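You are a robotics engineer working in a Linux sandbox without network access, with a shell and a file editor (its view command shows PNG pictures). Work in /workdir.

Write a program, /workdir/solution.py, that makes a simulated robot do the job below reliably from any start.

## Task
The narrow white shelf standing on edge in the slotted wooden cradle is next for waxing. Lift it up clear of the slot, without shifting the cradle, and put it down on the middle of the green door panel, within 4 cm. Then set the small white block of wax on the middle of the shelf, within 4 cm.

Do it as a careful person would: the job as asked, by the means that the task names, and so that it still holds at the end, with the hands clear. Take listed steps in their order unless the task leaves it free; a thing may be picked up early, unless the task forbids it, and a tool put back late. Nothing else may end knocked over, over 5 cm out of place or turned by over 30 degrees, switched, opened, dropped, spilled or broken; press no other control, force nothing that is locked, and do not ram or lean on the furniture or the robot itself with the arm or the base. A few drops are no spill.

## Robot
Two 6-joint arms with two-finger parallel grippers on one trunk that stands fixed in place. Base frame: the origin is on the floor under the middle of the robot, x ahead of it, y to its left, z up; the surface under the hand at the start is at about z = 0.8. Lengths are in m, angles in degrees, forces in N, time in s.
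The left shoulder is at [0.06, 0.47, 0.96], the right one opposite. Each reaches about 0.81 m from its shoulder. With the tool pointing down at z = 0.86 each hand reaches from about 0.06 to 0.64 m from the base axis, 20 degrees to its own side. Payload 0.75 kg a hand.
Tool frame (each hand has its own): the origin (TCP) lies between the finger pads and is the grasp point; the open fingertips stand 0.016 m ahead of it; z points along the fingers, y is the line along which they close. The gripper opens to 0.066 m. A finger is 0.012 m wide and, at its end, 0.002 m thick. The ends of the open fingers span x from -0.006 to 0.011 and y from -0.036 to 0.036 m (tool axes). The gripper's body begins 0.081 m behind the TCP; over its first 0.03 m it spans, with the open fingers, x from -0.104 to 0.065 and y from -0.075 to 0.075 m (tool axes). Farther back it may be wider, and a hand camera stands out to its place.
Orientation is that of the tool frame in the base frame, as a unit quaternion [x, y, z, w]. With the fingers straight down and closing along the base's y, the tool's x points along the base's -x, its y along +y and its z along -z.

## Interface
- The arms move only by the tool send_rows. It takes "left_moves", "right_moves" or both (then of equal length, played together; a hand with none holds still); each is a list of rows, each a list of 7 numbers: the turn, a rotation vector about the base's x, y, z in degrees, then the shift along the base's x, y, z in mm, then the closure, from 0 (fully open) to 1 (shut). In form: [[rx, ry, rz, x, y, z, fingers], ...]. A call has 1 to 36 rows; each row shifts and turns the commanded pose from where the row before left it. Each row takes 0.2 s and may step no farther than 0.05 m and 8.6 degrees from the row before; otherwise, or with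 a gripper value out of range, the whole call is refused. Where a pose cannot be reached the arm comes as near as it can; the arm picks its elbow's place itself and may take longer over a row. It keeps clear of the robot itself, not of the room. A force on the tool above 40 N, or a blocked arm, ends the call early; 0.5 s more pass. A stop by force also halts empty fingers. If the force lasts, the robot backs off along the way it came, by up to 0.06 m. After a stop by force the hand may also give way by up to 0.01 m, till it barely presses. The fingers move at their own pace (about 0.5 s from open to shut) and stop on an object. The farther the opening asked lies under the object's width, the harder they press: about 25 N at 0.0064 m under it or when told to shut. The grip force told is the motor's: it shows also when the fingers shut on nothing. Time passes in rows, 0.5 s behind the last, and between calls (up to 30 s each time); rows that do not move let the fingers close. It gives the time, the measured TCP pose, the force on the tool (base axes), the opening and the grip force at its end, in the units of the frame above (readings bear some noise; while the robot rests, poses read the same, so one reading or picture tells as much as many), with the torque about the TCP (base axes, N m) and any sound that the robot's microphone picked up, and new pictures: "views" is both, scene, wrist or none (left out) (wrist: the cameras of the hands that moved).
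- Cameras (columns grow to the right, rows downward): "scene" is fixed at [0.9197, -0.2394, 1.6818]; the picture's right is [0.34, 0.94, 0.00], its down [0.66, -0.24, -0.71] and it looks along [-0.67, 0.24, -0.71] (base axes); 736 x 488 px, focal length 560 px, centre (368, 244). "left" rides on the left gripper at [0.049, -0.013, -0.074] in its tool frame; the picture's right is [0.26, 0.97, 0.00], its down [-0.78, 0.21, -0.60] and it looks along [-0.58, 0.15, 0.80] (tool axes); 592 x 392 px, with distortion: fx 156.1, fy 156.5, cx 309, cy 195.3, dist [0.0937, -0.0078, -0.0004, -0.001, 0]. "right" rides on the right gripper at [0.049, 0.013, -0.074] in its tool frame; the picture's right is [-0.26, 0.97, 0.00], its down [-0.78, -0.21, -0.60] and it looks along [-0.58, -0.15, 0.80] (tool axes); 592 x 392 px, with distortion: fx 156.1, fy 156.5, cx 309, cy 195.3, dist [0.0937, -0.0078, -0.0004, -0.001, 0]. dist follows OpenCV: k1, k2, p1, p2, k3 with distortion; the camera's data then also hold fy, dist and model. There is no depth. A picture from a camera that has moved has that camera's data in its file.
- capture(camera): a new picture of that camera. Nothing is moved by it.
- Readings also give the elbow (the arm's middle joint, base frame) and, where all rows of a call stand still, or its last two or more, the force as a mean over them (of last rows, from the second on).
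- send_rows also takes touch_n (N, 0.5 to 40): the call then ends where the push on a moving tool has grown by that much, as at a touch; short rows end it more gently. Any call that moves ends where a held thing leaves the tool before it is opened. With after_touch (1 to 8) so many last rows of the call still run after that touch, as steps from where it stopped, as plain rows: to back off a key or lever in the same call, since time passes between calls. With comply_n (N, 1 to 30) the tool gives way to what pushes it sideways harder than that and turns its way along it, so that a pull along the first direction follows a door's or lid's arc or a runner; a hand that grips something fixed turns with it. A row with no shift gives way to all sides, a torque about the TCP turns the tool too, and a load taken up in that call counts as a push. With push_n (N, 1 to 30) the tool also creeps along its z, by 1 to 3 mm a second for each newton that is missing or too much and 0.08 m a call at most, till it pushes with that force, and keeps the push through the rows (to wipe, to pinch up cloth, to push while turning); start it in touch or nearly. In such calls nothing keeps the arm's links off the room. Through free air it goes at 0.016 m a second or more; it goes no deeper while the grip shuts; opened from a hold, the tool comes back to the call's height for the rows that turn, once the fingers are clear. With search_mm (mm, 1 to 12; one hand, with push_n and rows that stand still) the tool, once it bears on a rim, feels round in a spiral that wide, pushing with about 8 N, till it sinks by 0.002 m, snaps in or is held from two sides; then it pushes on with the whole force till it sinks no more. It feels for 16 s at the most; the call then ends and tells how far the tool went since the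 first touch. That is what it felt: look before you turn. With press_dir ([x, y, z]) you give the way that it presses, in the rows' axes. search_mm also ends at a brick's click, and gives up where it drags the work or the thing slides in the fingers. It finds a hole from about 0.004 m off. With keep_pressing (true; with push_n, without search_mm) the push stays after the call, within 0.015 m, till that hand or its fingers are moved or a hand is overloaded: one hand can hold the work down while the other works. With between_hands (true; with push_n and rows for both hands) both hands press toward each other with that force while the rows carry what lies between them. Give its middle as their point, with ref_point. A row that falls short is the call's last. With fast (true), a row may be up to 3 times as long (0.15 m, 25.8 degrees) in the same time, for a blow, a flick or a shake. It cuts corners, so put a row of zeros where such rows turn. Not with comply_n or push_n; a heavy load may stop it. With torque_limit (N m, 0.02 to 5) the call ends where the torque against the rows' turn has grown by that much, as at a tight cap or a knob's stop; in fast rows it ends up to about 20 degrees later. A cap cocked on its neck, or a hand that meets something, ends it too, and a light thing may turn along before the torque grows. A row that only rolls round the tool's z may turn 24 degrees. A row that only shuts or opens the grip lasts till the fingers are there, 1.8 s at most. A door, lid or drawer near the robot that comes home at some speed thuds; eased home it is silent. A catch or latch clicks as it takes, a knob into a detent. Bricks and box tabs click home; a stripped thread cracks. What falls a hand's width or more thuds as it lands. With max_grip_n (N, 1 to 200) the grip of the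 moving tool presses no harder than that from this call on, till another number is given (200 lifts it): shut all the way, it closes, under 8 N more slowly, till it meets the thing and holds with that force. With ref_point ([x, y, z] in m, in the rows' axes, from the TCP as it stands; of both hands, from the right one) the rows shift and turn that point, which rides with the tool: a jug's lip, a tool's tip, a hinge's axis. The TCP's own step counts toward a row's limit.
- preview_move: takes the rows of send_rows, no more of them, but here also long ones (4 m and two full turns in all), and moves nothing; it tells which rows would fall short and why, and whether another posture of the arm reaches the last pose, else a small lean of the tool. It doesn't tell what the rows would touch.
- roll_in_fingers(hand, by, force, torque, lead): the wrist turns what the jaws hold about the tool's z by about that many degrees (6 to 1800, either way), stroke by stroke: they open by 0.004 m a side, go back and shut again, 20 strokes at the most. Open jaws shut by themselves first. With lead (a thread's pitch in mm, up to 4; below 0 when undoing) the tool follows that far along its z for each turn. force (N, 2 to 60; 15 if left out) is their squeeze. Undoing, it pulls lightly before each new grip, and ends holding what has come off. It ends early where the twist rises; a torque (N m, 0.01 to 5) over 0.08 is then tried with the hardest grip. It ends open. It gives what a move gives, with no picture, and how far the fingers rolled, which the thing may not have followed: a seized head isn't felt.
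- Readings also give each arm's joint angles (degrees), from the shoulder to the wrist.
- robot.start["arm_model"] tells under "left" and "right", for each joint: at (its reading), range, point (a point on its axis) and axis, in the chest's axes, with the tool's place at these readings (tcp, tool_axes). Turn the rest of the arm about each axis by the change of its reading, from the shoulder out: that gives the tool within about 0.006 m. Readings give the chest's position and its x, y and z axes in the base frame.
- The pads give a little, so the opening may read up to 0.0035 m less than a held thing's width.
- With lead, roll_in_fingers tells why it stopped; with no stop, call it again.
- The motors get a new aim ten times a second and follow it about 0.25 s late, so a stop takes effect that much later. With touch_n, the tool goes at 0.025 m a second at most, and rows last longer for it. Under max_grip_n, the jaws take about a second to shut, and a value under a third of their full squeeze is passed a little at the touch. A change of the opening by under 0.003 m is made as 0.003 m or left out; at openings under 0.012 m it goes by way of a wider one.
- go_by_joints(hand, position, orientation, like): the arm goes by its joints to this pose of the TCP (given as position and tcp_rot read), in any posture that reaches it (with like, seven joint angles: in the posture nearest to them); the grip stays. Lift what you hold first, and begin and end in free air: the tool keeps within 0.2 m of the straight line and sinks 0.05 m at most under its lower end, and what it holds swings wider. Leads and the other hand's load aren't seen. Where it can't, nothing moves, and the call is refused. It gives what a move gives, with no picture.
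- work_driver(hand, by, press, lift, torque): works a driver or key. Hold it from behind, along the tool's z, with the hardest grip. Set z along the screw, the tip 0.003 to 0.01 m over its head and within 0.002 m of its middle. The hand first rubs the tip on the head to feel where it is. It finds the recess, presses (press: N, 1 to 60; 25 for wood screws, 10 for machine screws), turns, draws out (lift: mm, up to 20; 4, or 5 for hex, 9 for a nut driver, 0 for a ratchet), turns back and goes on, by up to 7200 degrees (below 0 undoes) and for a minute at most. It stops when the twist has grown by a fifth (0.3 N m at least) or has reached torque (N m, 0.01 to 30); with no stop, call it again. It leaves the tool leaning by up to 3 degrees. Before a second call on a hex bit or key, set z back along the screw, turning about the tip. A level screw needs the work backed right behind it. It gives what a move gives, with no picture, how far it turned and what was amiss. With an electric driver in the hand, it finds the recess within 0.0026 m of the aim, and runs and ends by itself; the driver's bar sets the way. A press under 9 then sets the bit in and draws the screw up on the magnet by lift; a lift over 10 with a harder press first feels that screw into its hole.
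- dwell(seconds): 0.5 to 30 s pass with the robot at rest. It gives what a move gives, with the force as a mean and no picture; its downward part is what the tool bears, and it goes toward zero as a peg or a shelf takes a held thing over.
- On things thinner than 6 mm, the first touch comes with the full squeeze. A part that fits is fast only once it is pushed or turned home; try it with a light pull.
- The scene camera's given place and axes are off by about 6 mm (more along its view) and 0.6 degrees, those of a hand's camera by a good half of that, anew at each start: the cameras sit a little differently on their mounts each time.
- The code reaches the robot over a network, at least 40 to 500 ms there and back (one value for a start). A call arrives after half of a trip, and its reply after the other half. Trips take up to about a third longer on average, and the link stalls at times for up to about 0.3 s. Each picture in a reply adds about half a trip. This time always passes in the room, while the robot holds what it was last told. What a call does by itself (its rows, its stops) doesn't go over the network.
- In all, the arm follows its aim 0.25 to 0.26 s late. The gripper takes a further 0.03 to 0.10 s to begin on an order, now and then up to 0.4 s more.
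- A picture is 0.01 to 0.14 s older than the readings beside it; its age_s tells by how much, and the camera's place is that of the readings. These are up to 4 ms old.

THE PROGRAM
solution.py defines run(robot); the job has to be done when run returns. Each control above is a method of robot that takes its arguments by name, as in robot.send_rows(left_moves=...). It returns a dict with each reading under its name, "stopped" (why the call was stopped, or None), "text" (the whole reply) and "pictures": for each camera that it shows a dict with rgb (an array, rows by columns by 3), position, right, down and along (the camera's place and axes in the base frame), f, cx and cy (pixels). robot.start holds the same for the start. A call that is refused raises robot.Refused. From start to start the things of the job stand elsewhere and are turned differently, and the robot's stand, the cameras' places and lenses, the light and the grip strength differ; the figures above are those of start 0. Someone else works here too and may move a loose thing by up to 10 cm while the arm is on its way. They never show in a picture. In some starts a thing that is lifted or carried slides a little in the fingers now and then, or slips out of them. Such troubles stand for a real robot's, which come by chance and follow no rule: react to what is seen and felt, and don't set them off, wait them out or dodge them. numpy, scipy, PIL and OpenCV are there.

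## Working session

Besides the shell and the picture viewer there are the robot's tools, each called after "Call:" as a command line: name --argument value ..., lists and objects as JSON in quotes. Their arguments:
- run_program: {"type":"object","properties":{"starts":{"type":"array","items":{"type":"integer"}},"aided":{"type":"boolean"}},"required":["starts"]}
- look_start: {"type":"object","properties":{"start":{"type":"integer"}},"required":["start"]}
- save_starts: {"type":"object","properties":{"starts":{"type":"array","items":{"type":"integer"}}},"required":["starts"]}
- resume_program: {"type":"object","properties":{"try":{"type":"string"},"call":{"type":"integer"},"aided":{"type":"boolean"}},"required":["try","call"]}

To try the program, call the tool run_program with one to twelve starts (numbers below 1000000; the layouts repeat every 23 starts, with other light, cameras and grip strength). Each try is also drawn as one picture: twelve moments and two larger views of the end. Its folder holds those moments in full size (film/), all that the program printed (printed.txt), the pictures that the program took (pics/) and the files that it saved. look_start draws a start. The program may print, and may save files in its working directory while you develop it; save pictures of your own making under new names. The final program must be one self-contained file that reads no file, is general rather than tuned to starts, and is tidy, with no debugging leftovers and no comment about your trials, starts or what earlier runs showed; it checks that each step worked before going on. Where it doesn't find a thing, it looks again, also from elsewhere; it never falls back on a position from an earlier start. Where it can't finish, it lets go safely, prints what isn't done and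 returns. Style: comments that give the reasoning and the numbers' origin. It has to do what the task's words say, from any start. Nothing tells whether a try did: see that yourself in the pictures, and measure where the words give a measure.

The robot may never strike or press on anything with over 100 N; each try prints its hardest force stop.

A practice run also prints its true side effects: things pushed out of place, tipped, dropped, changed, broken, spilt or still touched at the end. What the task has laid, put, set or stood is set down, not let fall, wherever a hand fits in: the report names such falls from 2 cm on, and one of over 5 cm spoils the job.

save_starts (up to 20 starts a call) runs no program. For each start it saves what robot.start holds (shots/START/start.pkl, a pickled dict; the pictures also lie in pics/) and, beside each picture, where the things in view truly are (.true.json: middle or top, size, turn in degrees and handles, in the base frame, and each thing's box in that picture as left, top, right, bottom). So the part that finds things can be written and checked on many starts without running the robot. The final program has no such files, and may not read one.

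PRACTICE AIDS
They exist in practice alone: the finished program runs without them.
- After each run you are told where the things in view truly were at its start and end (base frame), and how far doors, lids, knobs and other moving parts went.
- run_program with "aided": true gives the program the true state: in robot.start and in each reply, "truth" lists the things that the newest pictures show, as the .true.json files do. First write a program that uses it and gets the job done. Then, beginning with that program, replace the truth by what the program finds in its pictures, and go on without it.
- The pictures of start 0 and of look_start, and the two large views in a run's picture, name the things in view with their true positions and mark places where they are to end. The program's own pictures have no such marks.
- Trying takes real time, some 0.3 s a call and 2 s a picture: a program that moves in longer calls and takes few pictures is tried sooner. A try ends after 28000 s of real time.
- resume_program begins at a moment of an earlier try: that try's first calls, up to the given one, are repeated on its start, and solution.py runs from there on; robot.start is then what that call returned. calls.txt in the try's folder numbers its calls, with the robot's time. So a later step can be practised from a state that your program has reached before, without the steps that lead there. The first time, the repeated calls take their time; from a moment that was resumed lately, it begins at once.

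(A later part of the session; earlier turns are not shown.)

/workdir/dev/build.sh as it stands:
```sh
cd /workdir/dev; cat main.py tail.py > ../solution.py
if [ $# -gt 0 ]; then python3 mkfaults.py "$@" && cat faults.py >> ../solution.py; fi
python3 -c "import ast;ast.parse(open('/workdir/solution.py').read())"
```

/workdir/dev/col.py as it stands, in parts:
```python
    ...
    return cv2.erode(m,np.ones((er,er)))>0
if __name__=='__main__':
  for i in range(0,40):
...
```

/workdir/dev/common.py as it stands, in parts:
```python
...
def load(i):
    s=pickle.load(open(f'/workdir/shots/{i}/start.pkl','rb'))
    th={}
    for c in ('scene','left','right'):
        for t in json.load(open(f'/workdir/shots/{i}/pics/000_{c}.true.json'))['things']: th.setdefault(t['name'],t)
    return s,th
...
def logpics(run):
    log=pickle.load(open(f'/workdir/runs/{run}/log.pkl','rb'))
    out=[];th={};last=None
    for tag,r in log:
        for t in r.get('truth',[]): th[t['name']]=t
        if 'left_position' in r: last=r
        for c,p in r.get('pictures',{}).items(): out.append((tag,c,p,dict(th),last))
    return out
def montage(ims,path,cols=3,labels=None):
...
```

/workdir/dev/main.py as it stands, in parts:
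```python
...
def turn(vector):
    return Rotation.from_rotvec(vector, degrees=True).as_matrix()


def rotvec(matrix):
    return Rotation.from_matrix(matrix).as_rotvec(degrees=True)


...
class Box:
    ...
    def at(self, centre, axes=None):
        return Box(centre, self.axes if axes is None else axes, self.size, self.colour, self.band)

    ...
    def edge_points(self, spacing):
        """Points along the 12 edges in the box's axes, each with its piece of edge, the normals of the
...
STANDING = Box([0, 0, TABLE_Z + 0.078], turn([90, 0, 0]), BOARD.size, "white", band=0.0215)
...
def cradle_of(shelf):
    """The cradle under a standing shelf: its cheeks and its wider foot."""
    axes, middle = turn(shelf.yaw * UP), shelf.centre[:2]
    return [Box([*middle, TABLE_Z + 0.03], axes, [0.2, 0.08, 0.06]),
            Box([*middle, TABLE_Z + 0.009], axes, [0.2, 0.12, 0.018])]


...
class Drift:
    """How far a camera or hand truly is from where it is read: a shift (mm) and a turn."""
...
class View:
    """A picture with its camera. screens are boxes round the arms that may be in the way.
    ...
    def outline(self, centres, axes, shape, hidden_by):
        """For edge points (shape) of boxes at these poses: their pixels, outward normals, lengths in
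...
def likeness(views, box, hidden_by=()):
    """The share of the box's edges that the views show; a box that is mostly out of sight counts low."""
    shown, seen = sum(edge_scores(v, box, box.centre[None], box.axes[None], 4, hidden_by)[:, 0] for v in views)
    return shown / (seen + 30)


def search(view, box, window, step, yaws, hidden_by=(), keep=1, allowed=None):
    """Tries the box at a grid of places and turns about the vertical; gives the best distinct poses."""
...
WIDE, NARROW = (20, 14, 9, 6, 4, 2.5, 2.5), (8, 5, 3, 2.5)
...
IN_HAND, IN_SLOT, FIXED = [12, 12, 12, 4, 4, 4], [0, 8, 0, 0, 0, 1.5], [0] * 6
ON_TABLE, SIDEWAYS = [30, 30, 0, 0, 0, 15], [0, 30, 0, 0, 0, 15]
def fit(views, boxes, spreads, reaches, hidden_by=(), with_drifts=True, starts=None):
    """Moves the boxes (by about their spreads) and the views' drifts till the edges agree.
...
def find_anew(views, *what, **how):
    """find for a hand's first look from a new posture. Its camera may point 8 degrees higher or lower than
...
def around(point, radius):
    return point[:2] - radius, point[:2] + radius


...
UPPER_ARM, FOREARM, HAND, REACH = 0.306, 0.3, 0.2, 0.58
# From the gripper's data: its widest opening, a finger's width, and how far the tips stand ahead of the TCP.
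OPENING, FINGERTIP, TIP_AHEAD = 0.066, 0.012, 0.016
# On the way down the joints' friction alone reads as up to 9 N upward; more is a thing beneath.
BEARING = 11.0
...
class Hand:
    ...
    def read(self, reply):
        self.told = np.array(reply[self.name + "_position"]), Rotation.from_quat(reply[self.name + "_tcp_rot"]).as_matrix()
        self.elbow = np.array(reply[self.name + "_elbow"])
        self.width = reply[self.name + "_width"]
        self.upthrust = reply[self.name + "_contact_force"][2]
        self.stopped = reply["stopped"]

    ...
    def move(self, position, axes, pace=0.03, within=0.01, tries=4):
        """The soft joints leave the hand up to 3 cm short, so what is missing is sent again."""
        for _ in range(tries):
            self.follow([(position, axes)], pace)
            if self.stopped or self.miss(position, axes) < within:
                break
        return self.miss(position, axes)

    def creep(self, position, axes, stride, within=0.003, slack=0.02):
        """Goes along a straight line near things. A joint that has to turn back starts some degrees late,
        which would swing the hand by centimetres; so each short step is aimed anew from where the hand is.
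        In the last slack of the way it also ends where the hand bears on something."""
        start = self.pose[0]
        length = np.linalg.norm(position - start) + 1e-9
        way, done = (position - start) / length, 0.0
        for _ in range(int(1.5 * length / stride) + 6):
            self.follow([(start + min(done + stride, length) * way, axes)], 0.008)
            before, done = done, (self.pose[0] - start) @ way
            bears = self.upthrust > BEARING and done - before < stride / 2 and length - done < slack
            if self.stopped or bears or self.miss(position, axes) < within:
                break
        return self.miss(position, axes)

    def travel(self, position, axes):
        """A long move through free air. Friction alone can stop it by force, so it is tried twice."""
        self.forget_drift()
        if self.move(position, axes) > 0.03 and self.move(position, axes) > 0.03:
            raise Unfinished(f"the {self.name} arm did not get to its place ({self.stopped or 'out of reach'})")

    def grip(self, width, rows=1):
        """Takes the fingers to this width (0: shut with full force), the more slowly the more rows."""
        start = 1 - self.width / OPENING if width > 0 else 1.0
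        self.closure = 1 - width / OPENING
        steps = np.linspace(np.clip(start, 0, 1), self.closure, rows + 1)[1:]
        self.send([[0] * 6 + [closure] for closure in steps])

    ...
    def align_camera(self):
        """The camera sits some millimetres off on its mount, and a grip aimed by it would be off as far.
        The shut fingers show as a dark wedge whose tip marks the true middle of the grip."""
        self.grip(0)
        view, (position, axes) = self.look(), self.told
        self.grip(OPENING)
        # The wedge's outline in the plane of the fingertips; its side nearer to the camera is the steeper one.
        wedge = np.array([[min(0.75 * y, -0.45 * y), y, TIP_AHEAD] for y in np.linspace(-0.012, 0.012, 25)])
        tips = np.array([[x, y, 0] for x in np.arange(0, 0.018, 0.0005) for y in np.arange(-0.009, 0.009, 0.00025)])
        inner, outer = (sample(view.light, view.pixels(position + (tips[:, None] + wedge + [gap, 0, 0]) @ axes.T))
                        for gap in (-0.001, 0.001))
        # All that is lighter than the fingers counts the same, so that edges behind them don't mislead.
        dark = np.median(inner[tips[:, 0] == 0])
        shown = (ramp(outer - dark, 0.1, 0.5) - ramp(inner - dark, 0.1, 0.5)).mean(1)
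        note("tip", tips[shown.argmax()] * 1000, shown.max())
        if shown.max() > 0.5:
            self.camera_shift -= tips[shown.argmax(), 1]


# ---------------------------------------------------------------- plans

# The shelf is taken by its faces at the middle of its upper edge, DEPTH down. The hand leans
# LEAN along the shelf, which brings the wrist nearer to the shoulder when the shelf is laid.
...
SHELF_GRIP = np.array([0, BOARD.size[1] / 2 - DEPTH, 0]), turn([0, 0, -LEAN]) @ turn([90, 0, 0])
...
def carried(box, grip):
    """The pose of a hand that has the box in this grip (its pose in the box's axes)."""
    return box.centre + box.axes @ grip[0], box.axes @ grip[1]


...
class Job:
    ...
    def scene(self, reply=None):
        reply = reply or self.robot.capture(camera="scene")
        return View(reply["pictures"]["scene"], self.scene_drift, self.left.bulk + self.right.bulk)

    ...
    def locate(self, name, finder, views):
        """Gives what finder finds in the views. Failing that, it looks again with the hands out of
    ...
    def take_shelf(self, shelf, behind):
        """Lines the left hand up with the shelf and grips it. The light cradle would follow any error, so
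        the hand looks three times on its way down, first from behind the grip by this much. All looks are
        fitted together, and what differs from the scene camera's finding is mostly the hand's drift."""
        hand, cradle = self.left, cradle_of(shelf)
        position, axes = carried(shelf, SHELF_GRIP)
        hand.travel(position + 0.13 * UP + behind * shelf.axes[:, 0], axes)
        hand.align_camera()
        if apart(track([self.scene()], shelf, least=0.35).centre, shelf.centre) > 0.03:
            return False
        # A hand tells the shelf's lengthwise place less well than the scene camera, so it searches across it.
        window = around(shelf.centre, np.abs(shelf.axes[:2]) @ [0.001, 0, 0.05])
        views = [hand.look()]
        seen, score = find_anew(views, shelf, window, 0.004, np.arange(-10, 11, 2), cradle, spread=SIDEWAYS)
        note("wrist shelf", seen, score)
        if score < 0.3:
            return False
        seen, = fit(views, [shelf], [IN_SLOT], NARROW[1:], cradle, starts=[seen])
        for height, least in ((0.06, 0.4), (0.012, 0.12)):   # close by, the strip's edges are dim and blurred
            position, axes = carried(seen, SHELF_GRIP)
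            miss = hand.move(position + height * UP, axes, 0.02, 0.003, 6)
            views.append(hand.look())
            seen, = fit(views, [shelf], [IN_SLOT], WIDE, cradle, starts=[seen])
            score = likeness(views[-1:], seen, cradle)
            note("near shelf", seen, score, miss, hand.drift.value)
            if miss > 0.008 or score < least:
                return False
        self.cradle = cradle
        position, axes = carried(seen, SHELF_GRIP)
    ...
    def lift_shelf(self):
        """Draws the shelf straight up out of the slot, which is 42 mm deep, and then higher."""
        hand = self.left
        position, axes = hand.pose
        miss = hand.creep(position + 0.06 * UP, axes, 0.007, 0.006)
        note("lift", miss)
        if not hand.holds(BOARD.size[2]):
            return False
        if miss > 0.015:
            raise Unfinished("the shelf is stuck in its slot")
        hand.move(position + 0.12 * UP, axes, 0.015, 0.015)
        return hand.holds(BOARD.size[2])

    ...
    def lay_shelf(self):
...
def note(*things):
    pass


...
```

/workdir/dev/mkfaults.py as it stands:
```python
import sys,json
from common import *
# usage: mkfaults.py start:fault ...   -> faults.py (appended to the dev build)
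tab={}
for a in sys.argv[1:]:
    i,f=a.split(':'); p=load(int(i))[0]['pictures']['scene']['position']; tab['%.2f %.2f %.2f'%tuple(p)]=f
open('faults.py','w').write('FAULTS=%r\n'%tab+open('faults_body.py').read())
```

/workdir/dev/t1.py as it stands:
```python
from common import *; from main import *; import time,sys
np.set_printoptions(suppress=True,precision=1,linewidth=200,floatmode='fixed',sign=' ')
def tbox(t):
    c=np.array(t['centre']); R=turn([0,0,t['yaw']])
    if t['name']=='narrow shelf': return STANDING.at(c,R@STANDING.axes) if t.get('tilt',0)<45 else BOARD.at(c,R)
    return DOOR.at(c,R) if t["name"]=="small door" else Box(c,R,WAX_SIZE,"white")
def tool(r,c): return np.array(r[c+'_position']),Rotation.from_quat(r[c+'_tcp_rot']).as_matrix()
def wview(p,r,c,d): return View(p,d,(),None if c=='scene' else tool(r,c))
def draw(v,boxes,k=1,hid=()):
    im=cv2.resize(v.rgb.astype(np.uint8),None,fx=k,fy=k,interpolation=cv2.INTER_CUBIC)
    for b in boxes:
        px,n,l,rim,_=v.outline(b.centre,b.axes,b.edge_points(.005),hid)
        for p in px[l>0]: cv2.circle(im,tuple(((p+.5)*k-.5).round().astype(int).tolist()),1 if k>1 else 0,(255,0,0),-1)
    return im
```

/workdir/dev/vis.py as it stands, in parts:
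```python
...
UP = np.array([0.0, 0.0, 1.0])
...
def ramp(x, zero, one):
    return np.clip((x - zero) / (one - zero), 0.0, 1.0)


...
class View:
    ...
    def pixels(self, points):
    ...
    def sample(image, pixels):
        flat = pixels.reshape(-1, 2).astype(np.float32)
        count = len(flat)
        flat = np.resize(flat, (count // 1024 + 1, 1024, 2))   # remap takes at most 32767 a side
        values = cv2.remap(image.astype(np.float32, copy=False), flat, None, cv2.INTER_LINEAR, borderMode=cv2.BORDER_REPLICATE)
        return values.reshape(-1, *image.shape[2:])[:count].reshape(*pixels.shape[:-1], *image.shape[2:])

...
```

View /tmp/a.png

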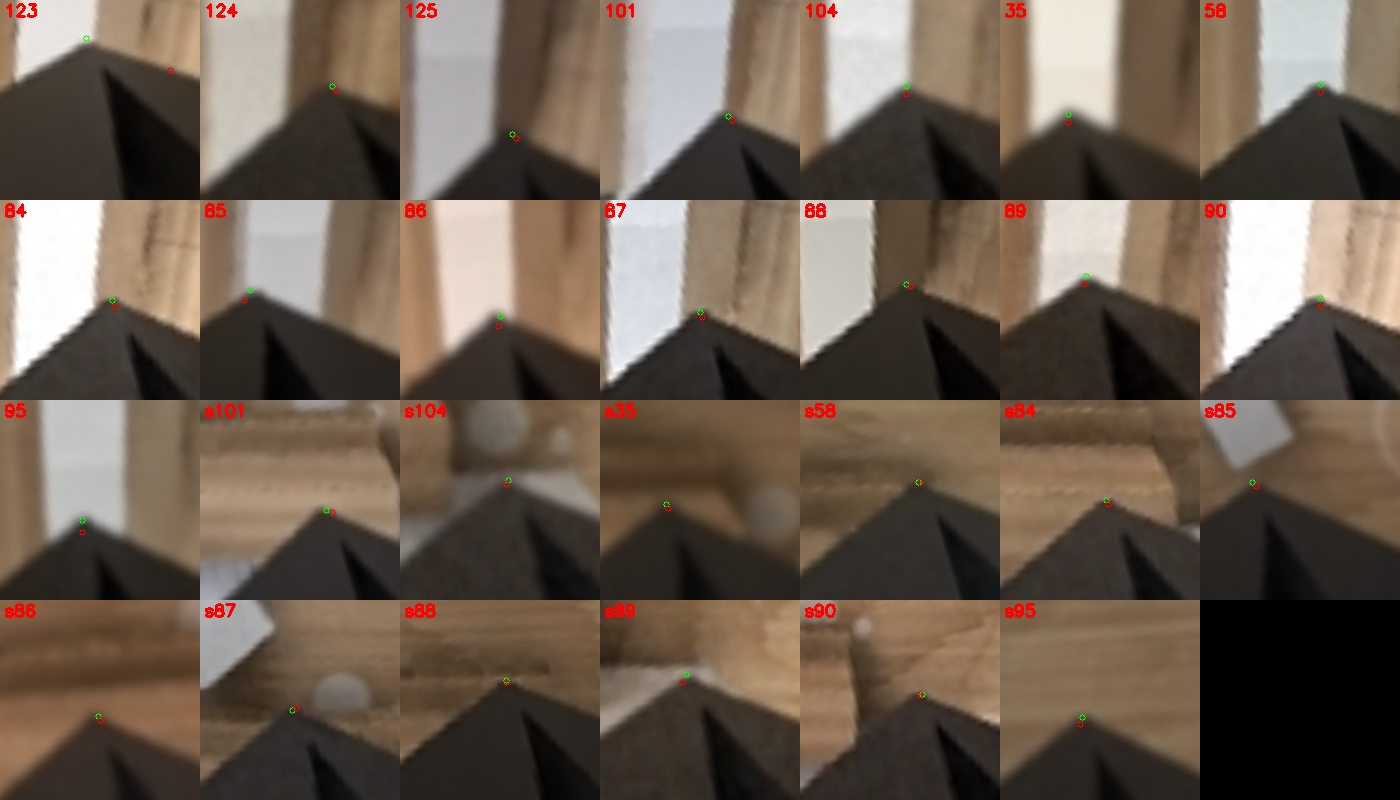

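```bash
cd /workdir/dev && python3 - <<'EOF'
s=open('main.py').read()
a=s.index("        # The wedge's outline in the plane of the fingertips"); b=s.index("\n\n# ---------------------------------------------------------------- plans")
s=s[:a]+'''        # The wedge's outline in the plane of the fingertips; its side nearer to the camera is the steeper one.
        wedge = np.array([[min(0.7 * y, -0.42 * y), y, TIP_AHEAD] for y in np.linspace(-0.008, 0.008, 25)])
        tips = np.mgrid[-0.002:0.02:0.00025, -0.009:0.009:0.00025, 0:1].reshape(3, -1).T
        lines = np.array([view.pixels(position + (tips[:, None] + wedge + [gap, 0, 0]) @ axes.T)
                          for gap in (-0.002, -0.0005, 0.0005, 0.002)])
        # Each step counts as a share of the contrast round it, so that a bright ground doesn't draw the tip aside.
        deep, inner, outer, beyond = sample(view.sharp.mean(2), lines)
        dark = ramp(sample(view.light, lines[0]), -0.5, -0.8)
        shown = (dark * (outer - inner) / (np.abs(beyond - deep) + 15)).mean(1)
        note("tip", tips[shown.argmax()] * 1000, shown.max())
        if shown.max() > 0.2:
            self.camera_shift -= tips[shown.argmax(), 1]
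'''+s[b:]
s=s.replace('''        for _ in range(int(1.5 * length / stride) + 6):
''','''        for _ in range(int(1.5 * length / stride) + max(6, int(0.045 / stride))):
''')
s=s.replace('''        position, axes = hand.pose
        miss = hand.creep(position + 0.06 * UP, axes, 0.007, 0.006)
''','''        position, axes = hand.pose
        # Till all its joints have turned back, the hand swerves by a third of a stride; so the first are short.
        hand.creep(position + 0.008 * UP, axes, 0.002, 0.0025)
        miss = hand.creep(position + 0.06 * UP, axes, 0.007, 0.006)
''')
open('main.py','w').write(s)
EOF
cat replay.py | head -50; cat vis.py | head -40
```

```text
# replays a logged run up to a call, so that Job can be driven offline while its calls match the log
from t1 import *
import main
class Done(Exception): pass
class Fake:
    Refused=KeyError
    def __init__(s,run): s.log=pickle.load(open(f'/workdir/runs/{run}/log.pkl','rb')); s.start=s.log[0][1]
def state(run,tag,nth=0,cam='scene'):
    """Job with the hands as they were at the nth picture of this tag; gives job, views, truth."""
    r=Fake(run); J=Job(r); th={}; k=0
    for i,(t,x) in enumerate(r.log):
        for q in x.get('truth',[]): th[q['name']]=q
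        if 'call' in x and 'left_position' in x:
            for h in J.hands.values():
                if h.name+'_moves' in x['call']: h.read(x)
        if t==tag and cam in x.get('pictures',{}) and 'left_position' not in x:
            if k==nth:
                V=[J.scene(x)] if cam=='scene' else [View(x['pictures'][cam],J.hands[cam].drift,(),J.hands[cam].told)]
                y=r.log[i+1][1] if i+1<len(r.log) else {}
                if cam=='scene' and 'right' in y.get('pictures',{}) and 'left_position' not in y:
                    V.append(View(y['pictures']['right'],J.right.drift,J.left.bulk,J.right.told))
                    for q in y.get('truth',[]): th[q['name']]=q
                return J,V,th
            k+=1
    return None,None,None
import cv2
import numpy as np
from scipy.optimize import least_squares
from scipy.spatial.transform import Rotation

UP = np.array([0.0, 0.0, 1.0])
TABLE_Z = 0.8


def turn(vector):
    """Rotation matrix of a rotation vector in degrees."""
    return Rotation.from_rotvec(vector, degrees=True).as_matrix()


def rotvec(matrix):
    return Rotation.from_matrix(matrix).as_rotvec(degrees=True)


def ramp(x, zero, one):
    return np.clip((x - zero) / (one - zero), 0.0, 1.0)


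class Box:
    def __init__(self, centre, axes, size, colour=None, band=None):
        self.centre = np.array(centre, float)
        self.axes = axes
        self.size = np.array(size, float)
        self.colour = colour
        self.band = band

    def at(self, centre, axes=None):
        return Box(centre, self.axes if axes is None else axes, self.size, self.colour, self.band)

    def moved(self, step):
        return self.at(self.centre + step[:3] / 1000, turn(step[3:]) @ self.axes)

    def corners(self):
        signs = np.array([[a, b, c] for a in (-.5, .5) for b in (-.5, .5) for c in (-.5, .5)])
        return self.centre + (signs * self.size) @ self.axes.T
```

```bash
cd /workdir/dev && ls ../runs/*/log.pkl | wc -l; cat > t44.py <<'EOF'
from common import *
from main import *
import main,sys,re,glob,os
from multiprocessing import Pool
def data(run):
    try: P=[x for x in logpics(run) if x[0]=='take_shelf' and x[1]=='left'][-3:]
    except Exception: return None
    if len(P)!=3: return None
    txt=open(f'/workdir/runs/{run}/my.txt').read()
    m=re.findall(r'^shelf <(\S+) (\S+) \S+ y(\S+)',txt,re.M)
    if not m or 'at shelf' not in txt: return None
    x,y,yaw=map(float,m[-1])
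    t=re.findall(r'^tip \[\S+ (\S+) \S+\] (\S+)',txt,re.M)
    sh=-sum(float(a) for a,b in t if float(b)>.5)/1000
    out=[]
    for tag,c,p,th,last in P:
        pos=np.array(last['left_position']);A=Rotation.from_quat(last['left_tcp_rot']).as_matrix()
        out.append((dict(p,position=p['position']+sh*A[:,1]),(pos,A)))
    return run,(x,y,yaw),out
if __name__=='__main__':
    runs=[os.path.basename(r) for r in sorted(glob.glob('/workdir/runs/0*')) if os.path.basename(r)>='009']
    R=[r for r in Pool(8).map(data,runs) if r]
    pickle.dump(R,open('/tmp/takes.pkl','wb')); print(len(R))
EOF
python3 t44.py; cat > t45.py <<'EOF'
from common import *
from main import *
import main,sys
from multiprocessing import Pool
R=pickle.load(open('/tmp/takes.pkl','rb'))
def draw(v,box,cradle):
    im=np.ascontiguousarray(v.rgb.astype(np.uint8))
    px,n,l,rim,low=v.outline(box.centre,box.axes,box.edge_points(.003),cradle)
    im=cv2.resize(im,None,fx=2,fy=2)
    for p in px[l>0]: cv2.circle(im,tuple(((p+.5)*2-.5).round().astype(int)),1,(255,0,0),-1)
    return im[:520,400:1000]
def one(k,reach=WIDE,pic=False):
    run,(x,y,yaw),P=R[k]
    shelf=STANDING.at([x,y,STANDING.centre[2]],turn(yaw*UP)@STANDING.axes); cradle=cradle_of(shelf)
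    d=Drift(4,3.5); V=[View(p,d,(),t) for p,t in P]
    window = around(shelf.centre, np.abs(shelf.axes[:2]) @ [0.001, 0, 0.05])
    seen, score = find_anew(V[:1], shelf, window, 0.004, np.arange(-10, 11, 2), cradle, spread=SIDEWAYS)
    if seen is None: return None
    seen, = fit(V[:1], [shelf], [IN_SLOT], NARROW[1:], cradle, starts=[seen])
    out=[];ims=[]
    for n in (2,3):
        if pic: ims.append(draw(V[n-1],seen,cradle))
        seen, = fit(V[:n], [shelf], [IN_SLOT], reach if n==3 else WIDE, cradle, starts=[seen])
        if pic: ims.append(draw(V[n-1],seen,cradle))
        pos,axes=carried(seen,SHELF_GRIP)
        told=pos-d.shift; A=d.twist.T@axes
        out.append(np.r_[told*1000,rotvec(A@carried(shelf,SHELF_GRIP)[1].T),[likeness([v],seen,cradle) for v in V]])
    return run,np.array(out),ims
if __name__=='__main__':
    O=[o for o in Pool(8).map(one,range(len(R))) if o]
    pickle.dump(O,open('/tmp/takes_out.pkl','wb'))
    D=np.array([o[1][1]-o[1][0] for o in O]); print(len(O),D.mean(0).round(2),D.std(0).round(2))
    for o,dd in zip(O,D):
        if abs(dd[4])>1.3 or abs(dd[0])>2: print(o[0],dd[:6].round(1),o[1][0][6:].round(2),o[1][1][6:].round(2))
EOF
time python3 t45.py
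```

```text
132
113
113 [-0.21 -0.22  0.49  0.15 -0.28  0.09 -0.01 -0.01  0.14] [0.62 1.29 1.56 0.46 0.89 0.18 0.02 0.05 0.25]
009_start22 [-1.7 -0.1  0.4  0.1 -2.3 -0.2] [0.58 0.85 0.17] [0.59 0.82 0.54]
009_start9 [-0.2  4.4 -2.1 -0.7 -2.  -0.1] [0.7  0.78 0.26] [0.64 0.54 0.79]
010_start1 [ 1.5  1.2  0.1 -0.8  2.7 -0.2] [0.64 0.88 0.08] [0.65 0.86 0.45]
010_start2 [-1.4 -1.2 -0.7  0.4 -1.9 -0.2] [0.71 0.84 0.12] [0.69 0.81 0.74]
010_start23 [-1.2 -1.4 -0.6  0.5 -1.6 -0.1] [0.69 0.79 0.36] [0.6  0.78 0.59]
010_start25 [-1.4 -0.4 -0.4  0.1 -2.4 -0. ] [0.75 0.89 0.06] [0.72 0.92 0.73]
011_start17 [ 1.7 -0.5 -0.8  0.4  2.9  0.3] [0.51 0.79 0.19] [0.5  0.8  0.84]
011_start26 [1.1 0.4 0.6 0.5 2.  0.1] [0.59 0.86 0.11] [0.57 0.86 0.49]
012_start48 [-1.6 -3.2 -1.4  1.5 -2.8  0.1] [0.66 0.79 0.03] [0.64 0.81 0.59]
014_start1 [-1.4 -4.8  0.3 -0.6 -2.4  0. ] [0.62 0.89 0.13] [0.61 0.88 0.77]
014_start34 [-1.2 -2.2  0.7 -1.  -1.5 -0.4] [0.88 0.87 0.21] [0.86 0.85 0.78]
014_start37 [-1.2  0.1  0.7  0.3 -1.4 -0.2] [0.8  0.78 0.59] [0.77 0.78 0.81]
015_start71 [-1.5 -0.4 -0.4  0.2 -2.2 -0.2] [0.69 0.9  0.05] [0.63 0.87 0.54]
019_start101 [-1.9  1.1 -0.4 -0.3 -3.4 -0.1] [0.62 0.8  0.11] [0.58 0.78 0.48]
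021_start101 [-1.7  0.8 -0.6 -0.2 -3.7 -0.1] [0.62 0.79 0.09] [0.58 0.78 0.55]
021_start124 [ 2.3  1.8 -6.  -1.3  0.3 -0.3] [0.72 0.81 0.08] [0.71 0.66 0.57]
real	0m41.022s
user	1m20.138s
sys	0m0.711s
```

```bash
cd /workdir/dev && cat > t46.py <<'EOF'
from t45 import *
ims=[];lab=[]
for name in sys.argv[1:]:
    k=[r[0] for r in R].index(name); run,out,I=one(k,pic=True); ims+=I[1:]; lab+=[name+x for x in (' look2 after',' look3 before',' look3 after')]
    print(run,out.round(1))
montage(ims,'/tmp/a.png',3,lab)
EOF
python3 t46.py 021_start101 011_start17 012_start48
```

```text
021_start101 [[ 4.753e+02  2.239e+02  9.234e+02  2.100e+00  2.900e+00  5.000e-01
   6.000e-01  8.000e-01  1.000e-01]
 [ 4.736e+02  2.247e+02  9.228e+02  1.900e+00 -8.000e-01  3.000e-01
   6.000e-01  8.000e-01  5.000e-01]]
011_start17 [[ 4.714e+02  1.958e+02  9.189e+02  1.200e+00 -1.600e+00 -5.000e-01
   5.000e-01  8.000e-01  2.000e-01]
 [ 4.731e+02  1.953e+02  9.181e+02  1.600e+00  1.300e+00 -2.000e-01
   5.000e-01  8.000e-01  8.000e-01]]
012_start48 [[ 4.809e+02  1.452e+02  9.109e+02  2.300e+00  2.800e+00  1.200e+00
   7.000e-01  8.000e-01  0.000e+00]
 [ 4.793e+02  1.420e+02  9.096e+02  3.800e+00 -0.000e+00  1.200e+00
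   6.000e-01  8.000e-01  6.000e-01]]
```

View /tmp/a.png

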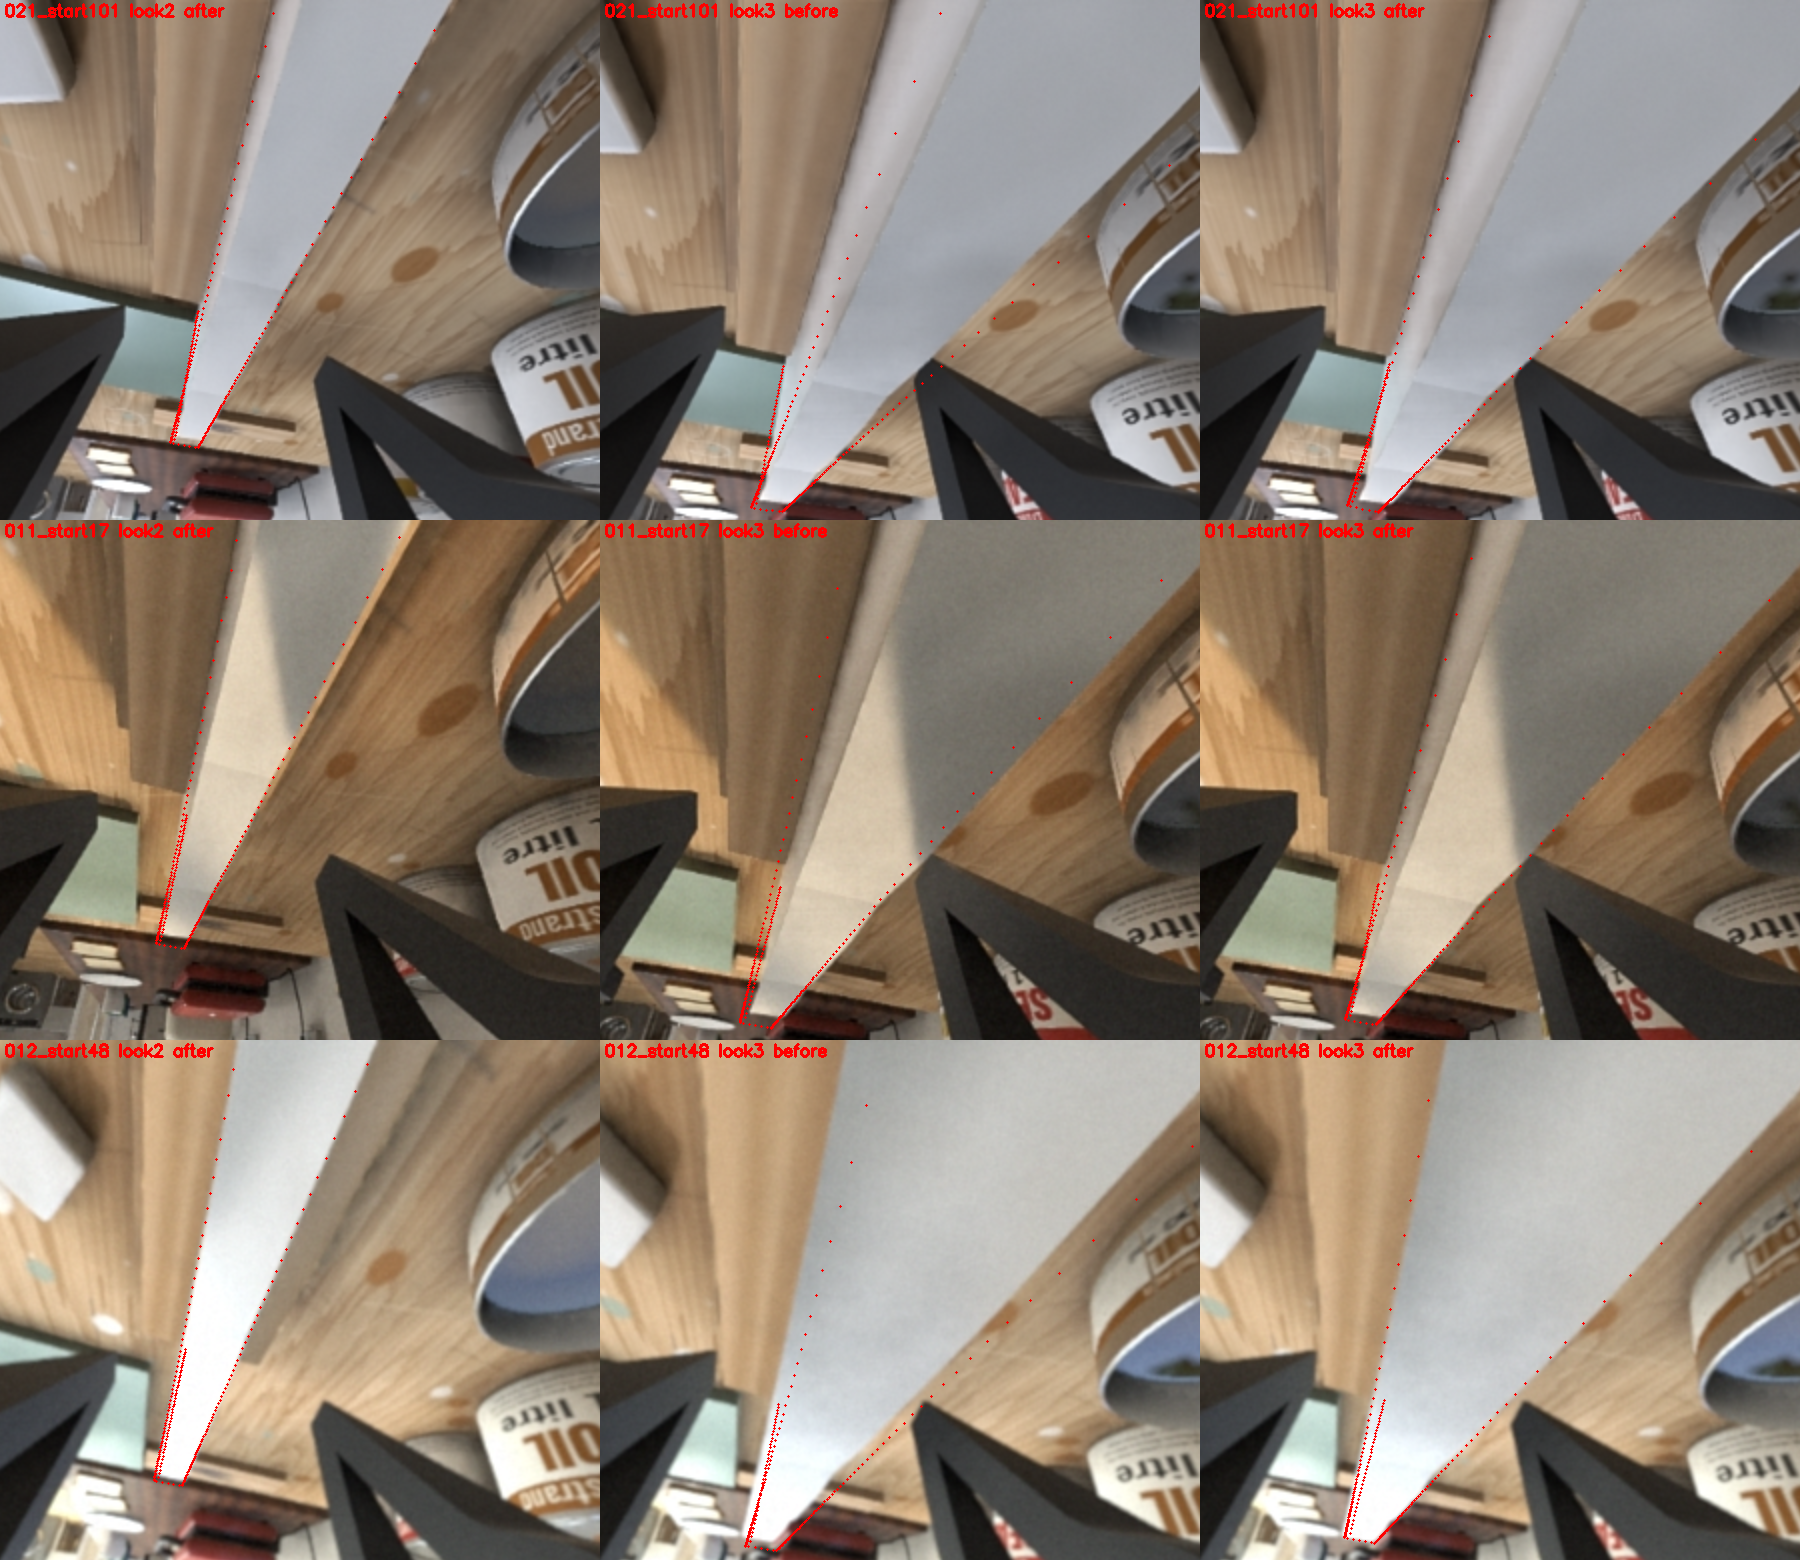

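```bash
cd /workdir/dev && python3 - <<'EOF'
s=open('main.py').read()
old='''        hand.travel(position + 0.13 * UP + behind * shelf.axes[:, 0], axes)
        hand.align_camera()
'''
new='''        hand.travel(position + 0.13 * UP + behind * shelf.axes[:, 0] + CAMERA_BESIDE * axes[:, 1], axes)
        hand.align_camera()
        # For the looks the hand steps aside till its camera is 5 mm from the strip's middle. The strip
        # then hides the shelf's white faces, whose foot would be taken for its edge.
        aside = (CAMERA_BESIDE - hand.camera_shift - 0.005) * axes[:, 1]
'''
assert old in s; s=s.replace(old,new)
old='miss = hand.move(position + height * UP, axes, 0.02, 0.003, 6)'
assert old in s; s=s.replace(old,'miss = hand.move(position + aside + height * UP, axes, 0.02, 0.003, 6)')
old='''# From the gripper's data: its widest opening, a finger's width, and how far the tips stand ahead of the TCP.
OPENING, FINGERTIP, TIP_AHEAD = 0.066, 0.012, 0.016
'''
new='''# From the gripper's data: its widest opening, a finger's width, how far the tips stand ahead of
# the TCP, and how far the left camera stands beside it (toward the tool's -y).
OPENING, FINGERTIP, TIP_AHEAD, CAMERA_BESIDE = 0.066, 0.012, 0.016, 0.013
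'''
assert old in s; s=s.replace(old,new)
open('main.py','w').write(s)
EOF
cat > only.py <<'EOF'
TRACE = ("take_shelf", "lift_shelf")
def _only(self):
    self.door = self.locate("door panel", self.find_door, [self.scene(self.robot.start)])
    self.lay_shelf()
Job.do = _only
Job.lower_shelf = lambda self: True
Job.let_go = lambda self: None
EOF
sh build.sh && cat only.py >> ../solution.py
cat > t47.py <<'EOF'
import sys,re,os,numpy as np
for run in sys.argv[1:]:
    L=open(run+'/my.txt').read().split('\n'); S=[];C=[];grip=None;n=0
    for i,l in enumerate(L):
        m=re.search(r'^\s+T\d+ .*shelf\[(.*?)\]',l)
        if m: S.append(np.array(eval(m.group(1)),float))
        m=re.search(r'^\s+T\d+ .*cradle\[(.*?)\]',l)
        if m: C.append(np.array(eval(m.group(1)),float))
        if re.search(r'#\d+ take_shelf.* w0\.01',l): grip=(S[-1]-S[0],C[-1]-C[0])
        n+='lift_shelf' in l
    C=np.array(C)-C[0]; txt='\n'.join(L)
    near=re.findall(r'^near shelf <.*?> (\S+) \S+ \[(.*?)\]',txt,re.M)
    print(os.path.basename(run),'grip dx %+.0f tilt %.0f | cradle max %.0f end %+.0f %+.0f | tilt end %.0f | lift calls %d |'%(grip[0][0]*1000,grip[0][4],np.hypot(C[:,0],C[:,1]).max()*1000,*C[-1,:2]*1000,S[-1][4],n),
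      ' '.join('%.2f(%s)'%(float(a),b.split()[4]) for a,b in near), re.findall(r'^tip \[\S+ (\S+) \S+\] (\S{4})',txt,re.M), re.findall(r'^at shelf \S+ (.*)',txt,re.M))
EOF
python3 t47.py ../runs/021*
```

```text
021_start101 grip dx -4 tilt 3 | cradle max 4 end +2 +4 | tilt end 5 | lift calls 12 | 0.38(-0.7) 0.79(-2.9) 0.51(0.7) [('4.0', '0.90'), ('0.3', '0.87')] ['[-0.3 0.9 1.5]']
021_start104 grip dx -2 tilt 1 | cradle max 2 end -1 +0 | tilt end 1 | lift calls 13 | 0.83(1.7) 0.21(2.3) [('1.5', '0.73')] ['[0.2 -0.3 -0.8]']
021_start123 grip dx -2 tilt 1 | cradle max 4 end -3 +0 | tilt end 1 | lift calls 14 | 0.80(-0.0) 0.73(0.2) [('8.3', '0.49')] ['[-1.0 -0.0 -0.2]']
021_start124 grip dx -2 tilt 1 | cradle max 3 end -2 +0 | tilt end 1 | lift calls 13 | 0.80(-3.6) 0.66(-3.9) [('5.3', '0.75')] ['[-0.3 -0.1 -0.8]']
021_start125 grip dx -1 tilt 1 | cradle max 2 end -1 +0 | tilt end 1 | lift calls 13 | 0.82(-2.3) 0.53(-2.3) [('2.0', '0.85')] ['[0.0 -0.4 -0.9]']
021_start58 grip dx -2 tilt 1 | cradle max 5 end -1 +0 | tilt end 1 | lift calls 14 | 0.80(2.3) 0.31(2.1) [('3.3', '0.76')] ['[1.0 -0.1 -0.0]']
```

Call:
run_program --starts '[123,124,125,58,101,104,17,48]' --aided true

```text
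start 123: the program ran to its end; ended at 47 s after 36 calls; force stops 0; side effects: raw shelf is still touched; picture: runs/022_start123/film.png
truly, at the start (base frame, m): narrow shelf middle [0.53, 0.243, 0.878], turned -90.0 degrees; small door middle [0.395, -0.107, 0.808], turned -90.0 degrees; wax block middle [0.364, 0.103, 0.812], turned 177.0 degrees; edging cradle middle [0.53, 0.243, 0.83], turned -90.0 degrees; pencilled batten middle [0.61, -0.187, 0.809], turned -180.0 degrees
truly, at the end (base frame, m): narrow shelf middle [0.535, 0.243, 1.003], turned -90.0 degrees; small door middle [0.395, -0.107, 0.808], turned -90.0 degrees; wax block middle [0.364, 0.103, 0.812], turned 177.0 degrees; edging cradle middle [0.531, 0.243, 0.83], turned -90.0 degrees; pot of worktop oil middle [0.7, 0.273, 0.833], turned -90.0 degrees; paint pot middle [0.73, 0.42, 0.833], turned -90.0 degrees; slice of bread middle [0.39, -0.529, 0.807]; pencilled batten middle [0.61, -0.187, 0.809], turned -180.0 degrees; tin of oil middle [0.86, 0.138, 0.862], turned -110.0 degrees; tin of sealer middle [0.86, 0.013, 0.862], turned -69.0 degrees; slice of bread middle [0.4, -0.669, 0.807]
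Not done: laying the shelf on the middle of the door panel.
Not done: setting the wax on the middle of the shelf.

start 124: the program ran to its end; ended at 63 s after 36 calls; force stops 0; side effects: raw shelf is still touched; picture: runs/022_start124/film.png
truly, at the start (base frame, m): narrow shelf middle [0.48, 0.23, 0.878], turned -90.0 degrees; small door middle [0.352, -0.03, 0.808], turned -1.0 degrees; wax block middle [0.359, 0.215, 0.812], turned 19.0 degrees; edging cradle middle [0.48, 0.23, 0.83], turned -90.0 degrees; pencilled batten middle [0.56, -0.2, 0.809], turned 180.0 degrees; pot of worktop oil middle [0.65, 0.26, 0.833], turned -90.0 degrees; paint pot middle [0.68, 0.42, 0.833], turned -90.0 degrees
truly, at the end (base frame, m): narrow shelf middle [0.483, 0.226, 0.997], turned -90.0 degrees; small door middle [0.352, -0.03, 0.808], turned -1.0 degrees; wax block middle [0.359, 0.215, 0.812], turned 19.0 degrees; edging cradle middle [0.48, 0.23, 0.83], turned -90.0 degrees; pot of worktop oil middle [0.65, 0.26, 0.833], turned -90.0 degrees; pencilled batten middle [0.56, -0.2, 0.809], turned 180.0 degrees; paint pot middle [0.68, 0.42, 0.833], turned -90.0 degrees; tin of oil middle [0.81, 0.125, 0.862], turned -110.0 degrees; slice of bread middle [0.34, -0.529, 0.807]; tin of sealer middle [0.81, 0.0, 0.862], turned -69.0 degrees
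Not done: laying the shelf on the middle of the door panel.
Not done: setting the wax on the middle of the shelf.

start 125: the program ran to its end; ended at 51 s after 34 calls; force stops 0; side effects: raw shelf is still touched; picture: runs/022_start125/film.png
truly, at the start (base frame, m): narrow shelf middle [0.48, 0.261, 0.878], turned -90.0 degrees; small door middle [0.345, -0.089, 0.808], turned -90.0 degrees; wax block middle [0.37, 0.143, 0.812], turned -160.0 degrees; edging cradle middle [0.48, 0.261, 0.83], turned -90.0 degrees; pot of worktop oil middle [0.65, 0.291, 0.833], turned -90.0 degrees; pencilled batten middle [0.56, -0.169, 0.809], turned 180.0 degrees; paint pot middle [0.68, 0.42, 0.833], turned -90.0 degrees
truly, at the end (base frame, m): narrow shelf middle [0.483, 0.258, 1.0], turned -90.0 degrees; small door middle [0.345, -0.089, 0.808], turned -90.0 degrees; wax block middle [0.37, 0.143, 0.812], turned -160.0 degrees; edging cradle middle [0.481, 0.261, 0.83], turned -90.0 degrees; pot of worktop oil middle [0.65, 0.291, 0.833], turned -90.0 degrees; slice of bread middle [0.34, -0.529, 0.807]; pencilled batten middle [0.56, -0.169, 0.809], turned 180.0 degrees; tin of oil middle [0.81, 0.156, 0.862], turned -110.0 degrees; tin of sealer middle [0.81, 0.031, 0.862], turned -69.0 degrees; slice of bread middle [0.349, -0.669, 0.807]
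Not done: laying the shelf on the middle of the door panel.
Not done: setting the wax on the middle of the shelf.

start 58: the program ran to its end; ended at 64 s after 38 calls; force stops 0; side effects: raw shelf is still touched; picture: runs/022_start58/film.png
truly, at the start (base frame, m): narrow shelf middle [0.489, 0.22, 0.878], turned -90.0 degrees; small door middle [0.424, -0.037, 0.808], turned 175.0 degrees; wax block middle [0.36, 0.117, 0.812], turned -97.0 degrees; edging cradle middle [0.489, 0.22, 0.83], turned -90.0 degrees; pot of worktop oil middle [0.659, 0.25, 0.833], turned -90.0 degrees; pencilled batten middle [0.569, -0.21, 0.809], turned -180.0 degrees
truly, at the end (base frame, m): narrow shelf middle [0.491, 0.22, 0.999], turned -89.0 degrees; small door middle [0.424, -0.037, 0.808], turned 175.0 degrees; wax block middle [0.36, 0.117, 0.812], turned -97.0 degrees; edging cradle middle [0.488, 0.22, 0.83], turned -90.0 degrees; pot of worktop oil middle [0.659, 0.25, 0.833], turned -90.0 degrees; pencilled batten middle [0.569, -0.21, 0.809], turned -180.0 degrees; slice of bread middle [0.39, -0.479, 0.807]; tin of oil middle [0.819, 0.115, 0.862], turned -110.0 degrees; tin of wax middle [0.819, -0.135, 0.862], turned -87.0 degrees; tin of sealer middle [0.819, -0.01, 0.862], turned -69.0 degrees
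Not done: laying the shelf on the middle of the door panel.
Not done: setting the wax on the middle of the shelf.

start 101: the program ran to its end; ended at 61 s after 35 calls; force stops 0; side effects: raw shelf is still touched; picture: runs/022_start101/film.png
truly, at the start (base frame, m): narrow shelf middle [0.48, 0.23, 0.878], turned -90.0 degrees; small door middle [0.352, -0.03, 0.808], turned -1.0 degrees; wax block middle [0.359, 0.215, 0.812], turned 19.0 degrees; slice of bread middle [0.34, -0.529, 0.807]; slice of bread middle [0.35, -0.669, 0.807]; edging cradle middle [0.48, 0.23, 0.83], turned -90.0 degrees; sandwich press plate middle [0.673, -0.7, 0.893], turned to -0.0 degrees (shut 0.0, open 100.0); pencilled batten middle [0.56, -0.2, 0.809], turned -180.0 degrees; sandwich press middle [0.696, -0.7, 0.834], turned -90.0 degrees; pot of worktop oil middle [0.65, 0.26, 0.833], turned -90.0 degrees
truly, at the end (base frame, m): narrow shelf middle [0.483, 0.226, 0.998], turned -90.0 degrees; small door middle [0.352, -0.03, 0.808], turned -1.0 degrees; wax block middle [0.359, 0.215, 0.812], turned 19.0 degrees; edging cradle middle [0.48, 0.23, 0.83], turned -90.0 degrees; pot of worktop oil middle [0.65, 0.26, 0.833], turned -90.0 degrees; pencilled batten middle [0.56, -0.2, 0.809], turned -180.0 degrees; paint pot middle [0.68, 0.42, 0.833], turned -90.0 degrees; tin of oil middle [0.81, 0.125, 0.862], turned -110.0 degrees; slice of bread middle [0.34, -0.529, 0.807]; tin of sealer middle [0.81, 0.0, 0.862], turned -69.0 degrees
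truly, parts that move: sandwich press plate turns from 0 (shut) to 100 (open) degrees: -0 at the start, -0 to -0 on the way, -0 at the end
Not done: laying the shelf on the middle of the door panel.
Not done: setting the wax on the middle of the shelf.

start 104: the program ran to its end; ended at 58 s after 43 calls; force stops 0; side effects: raw shelf is still touched; picture: runs/022_start104/film.png
truly, at the start (base frame, m): narrow shelf middle [0.489, 0.22, 0.878], turned -90.0 degrees; small door middle [0.424, -0.037, 0.808], turned 175.0 degrees; wax block middle [0.36, 0.117, 0.812], turned -97.0 degrees; edging cradle middle [0.489, 0.22, 0.83], turned -90.0 degrees; pot of worktop oil middle [0.659, 0.25, 0.833], turned -90.0 degrees; pencilled batten middle [0.569, -0.21, 0.809], turned 180.0 degrees; paint pot middle [0.73, 0.47, 0.833], turned -90.0 degrees
truly, at the end (base frame, m): narrow shelf middle [0.495, 0.22, 0.997], turned -89.0 degrees; small door middle [0.424, -0.037, 0.808], turned 175.0 degrees; wax block middle [0.36, 0.117, 0.812], turned -97.0 degrees; edging cradle middle [0.488, 0.22, 0.83], turned -90.0 degrees; pot of worktop oil middle [0.659, 0.25, 0.833], turned -90.0 degrees; pencilled batten middle [0.569, -0.21, 0.809], turned 180.0 degrees; slice of bread middle [0.39, -0.479, 0.807]; tin of oil middle [0.819, 0.115, 0.862], turned -110.0 degrees; paint pot middle [0.73, 0.47, 0.833], turned -90.0 degrees; tin of wax middle [0.819, -0.135, 0.862], turned -87.0 degrees; tin of sealer middle [0.819, -0.01, 0.862], turned -69.0 degrees
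Not done: laying the shelf on the middle of the door panel.
Not done: setting the wax on the middle of the shelf.

start 17: the program ran to its end; ended at 55 s after 42 calls; force stops 0; side effects: raw shelf is still touched; picture: runs/022_start17/film.png
truly, at the start (base frame, m): narrow shelf middle [0.48, 0.199, 0.878], turned -90.0 degrees; small door middle [0.345, -0.151, 0.808], turned -90.0 degrees; wax block middle [0.283, 0.108, 0.812], turned -84.0 degrees; edging cradle middle [0.48, 0.199, 0.83], turned -90.0 degrees; pot of worktop oil middle [0.65, 0.229, 0.833], turned -90.0 degrees; pencilled batten middle [0.56, -0.231, 0.809], turned -180.0 degrees; paint pot middle [0.68, 0.42, 0.833], turned -90.0 degrees
truly, at the end (base frame, m): narrow shelf middle [0.484, 0.198, 0.996], turned -90.0 degrees; small door middle [0.345, -0.151, 0.808], turned -90.0 degrees; wax block middle [0.283, 0.108, 0.812], turned -84.0 degrees; edging cradle middle [0.479, 0.199, 0.83], turned -90.0 degrees; pot of worktop oil middle [0.65, 0.229, 0.833], turned -90.0 degrees; slice of bread middle [0.34, -0.529, 0.807]; pencilled batten middle [0.56, -0.231, 0.809], turned -180.0 degrees; paint pot middle [0.68, 0.42, 0.833], turned -90.0 degrees; tin of oil middle [0.81, 0.094, 0.862], turned -110.0 degrees; slice of bread middle [0.35, -0.669, 0.807]; tin of sealer middle [0.81, -0.031, 0.862], turned -69.0 degrees
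Not done: laying the shelf on the middle of the door panel.
Not done: setting the wax on the middle of the shelf.

start 48: the program ran to its end; ended at 51 s after 40 calls; force stops 0; side effects: raw shelf is still touched; picture: runs/022_start48/film.png
truly, at the start (base frame, m): narrow shelf middle [0.48, 0.143, 0.878], turned -90.0 degrees; small door middle [0.345, -0.207, 0.808], turned -90.0 degrees; wax block middle [0.366, 0.104, 0.812], turned 52.0 degrees; edging cradle middle [0.48, 0.143, 0.83], turned -90.0 degrees; pot of worktop oil middle [0.65, 0.173, 0.833], turned -90.0 degrees; pencilled batten middle [0.56, -0.287, 0.809], turned 180.0 degrees
truly, at the end (base frame, m): narrow shelf middle [0.48, 0.14, 1.0], turned -91.0 degrees; small door middle [0.345, -0.207, 0.808], turned -90.0 degrees; wax block middle [0.366, 0.104, 0.812], turned 52.0 degrees; edging cradle middle [0.48, 0.143, 0.83], turned -90.0 degrees; pot of worktop oil middle [0.65, 0.173, 0.833], turned -90.0 degrees; slice of bread middle [0.34, -0.529, 0.807]; pencilled batten middle [0.56, -0.287, 0.809], turned 180.0 degrees; slice of bread middle [0.349, -0.669, 0.807]; tin of oil middle [0.81, 0.038, 0.862], turned -110.0 degrees; paint pot middle [0.68, 0.42, 0.833], turned -90.0 degrees; sandwich press plate middle [0.673, -0.7, 0.893], turned to -0.0 degrees (shut 0.0, open 100.0); tin of sealer middle [0.81, -0.087, 0.862], turned -69.0 degrees
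truly, parts that move: sandwich press plate turns from 0 (shut) to 100 (open) degrees: -0 at the start, -0 to -0 on the way, -0 at the end
Not done: laying the shelf on the middle of the door panel.
Not done: setting the wax on the middle of the shelf.
```

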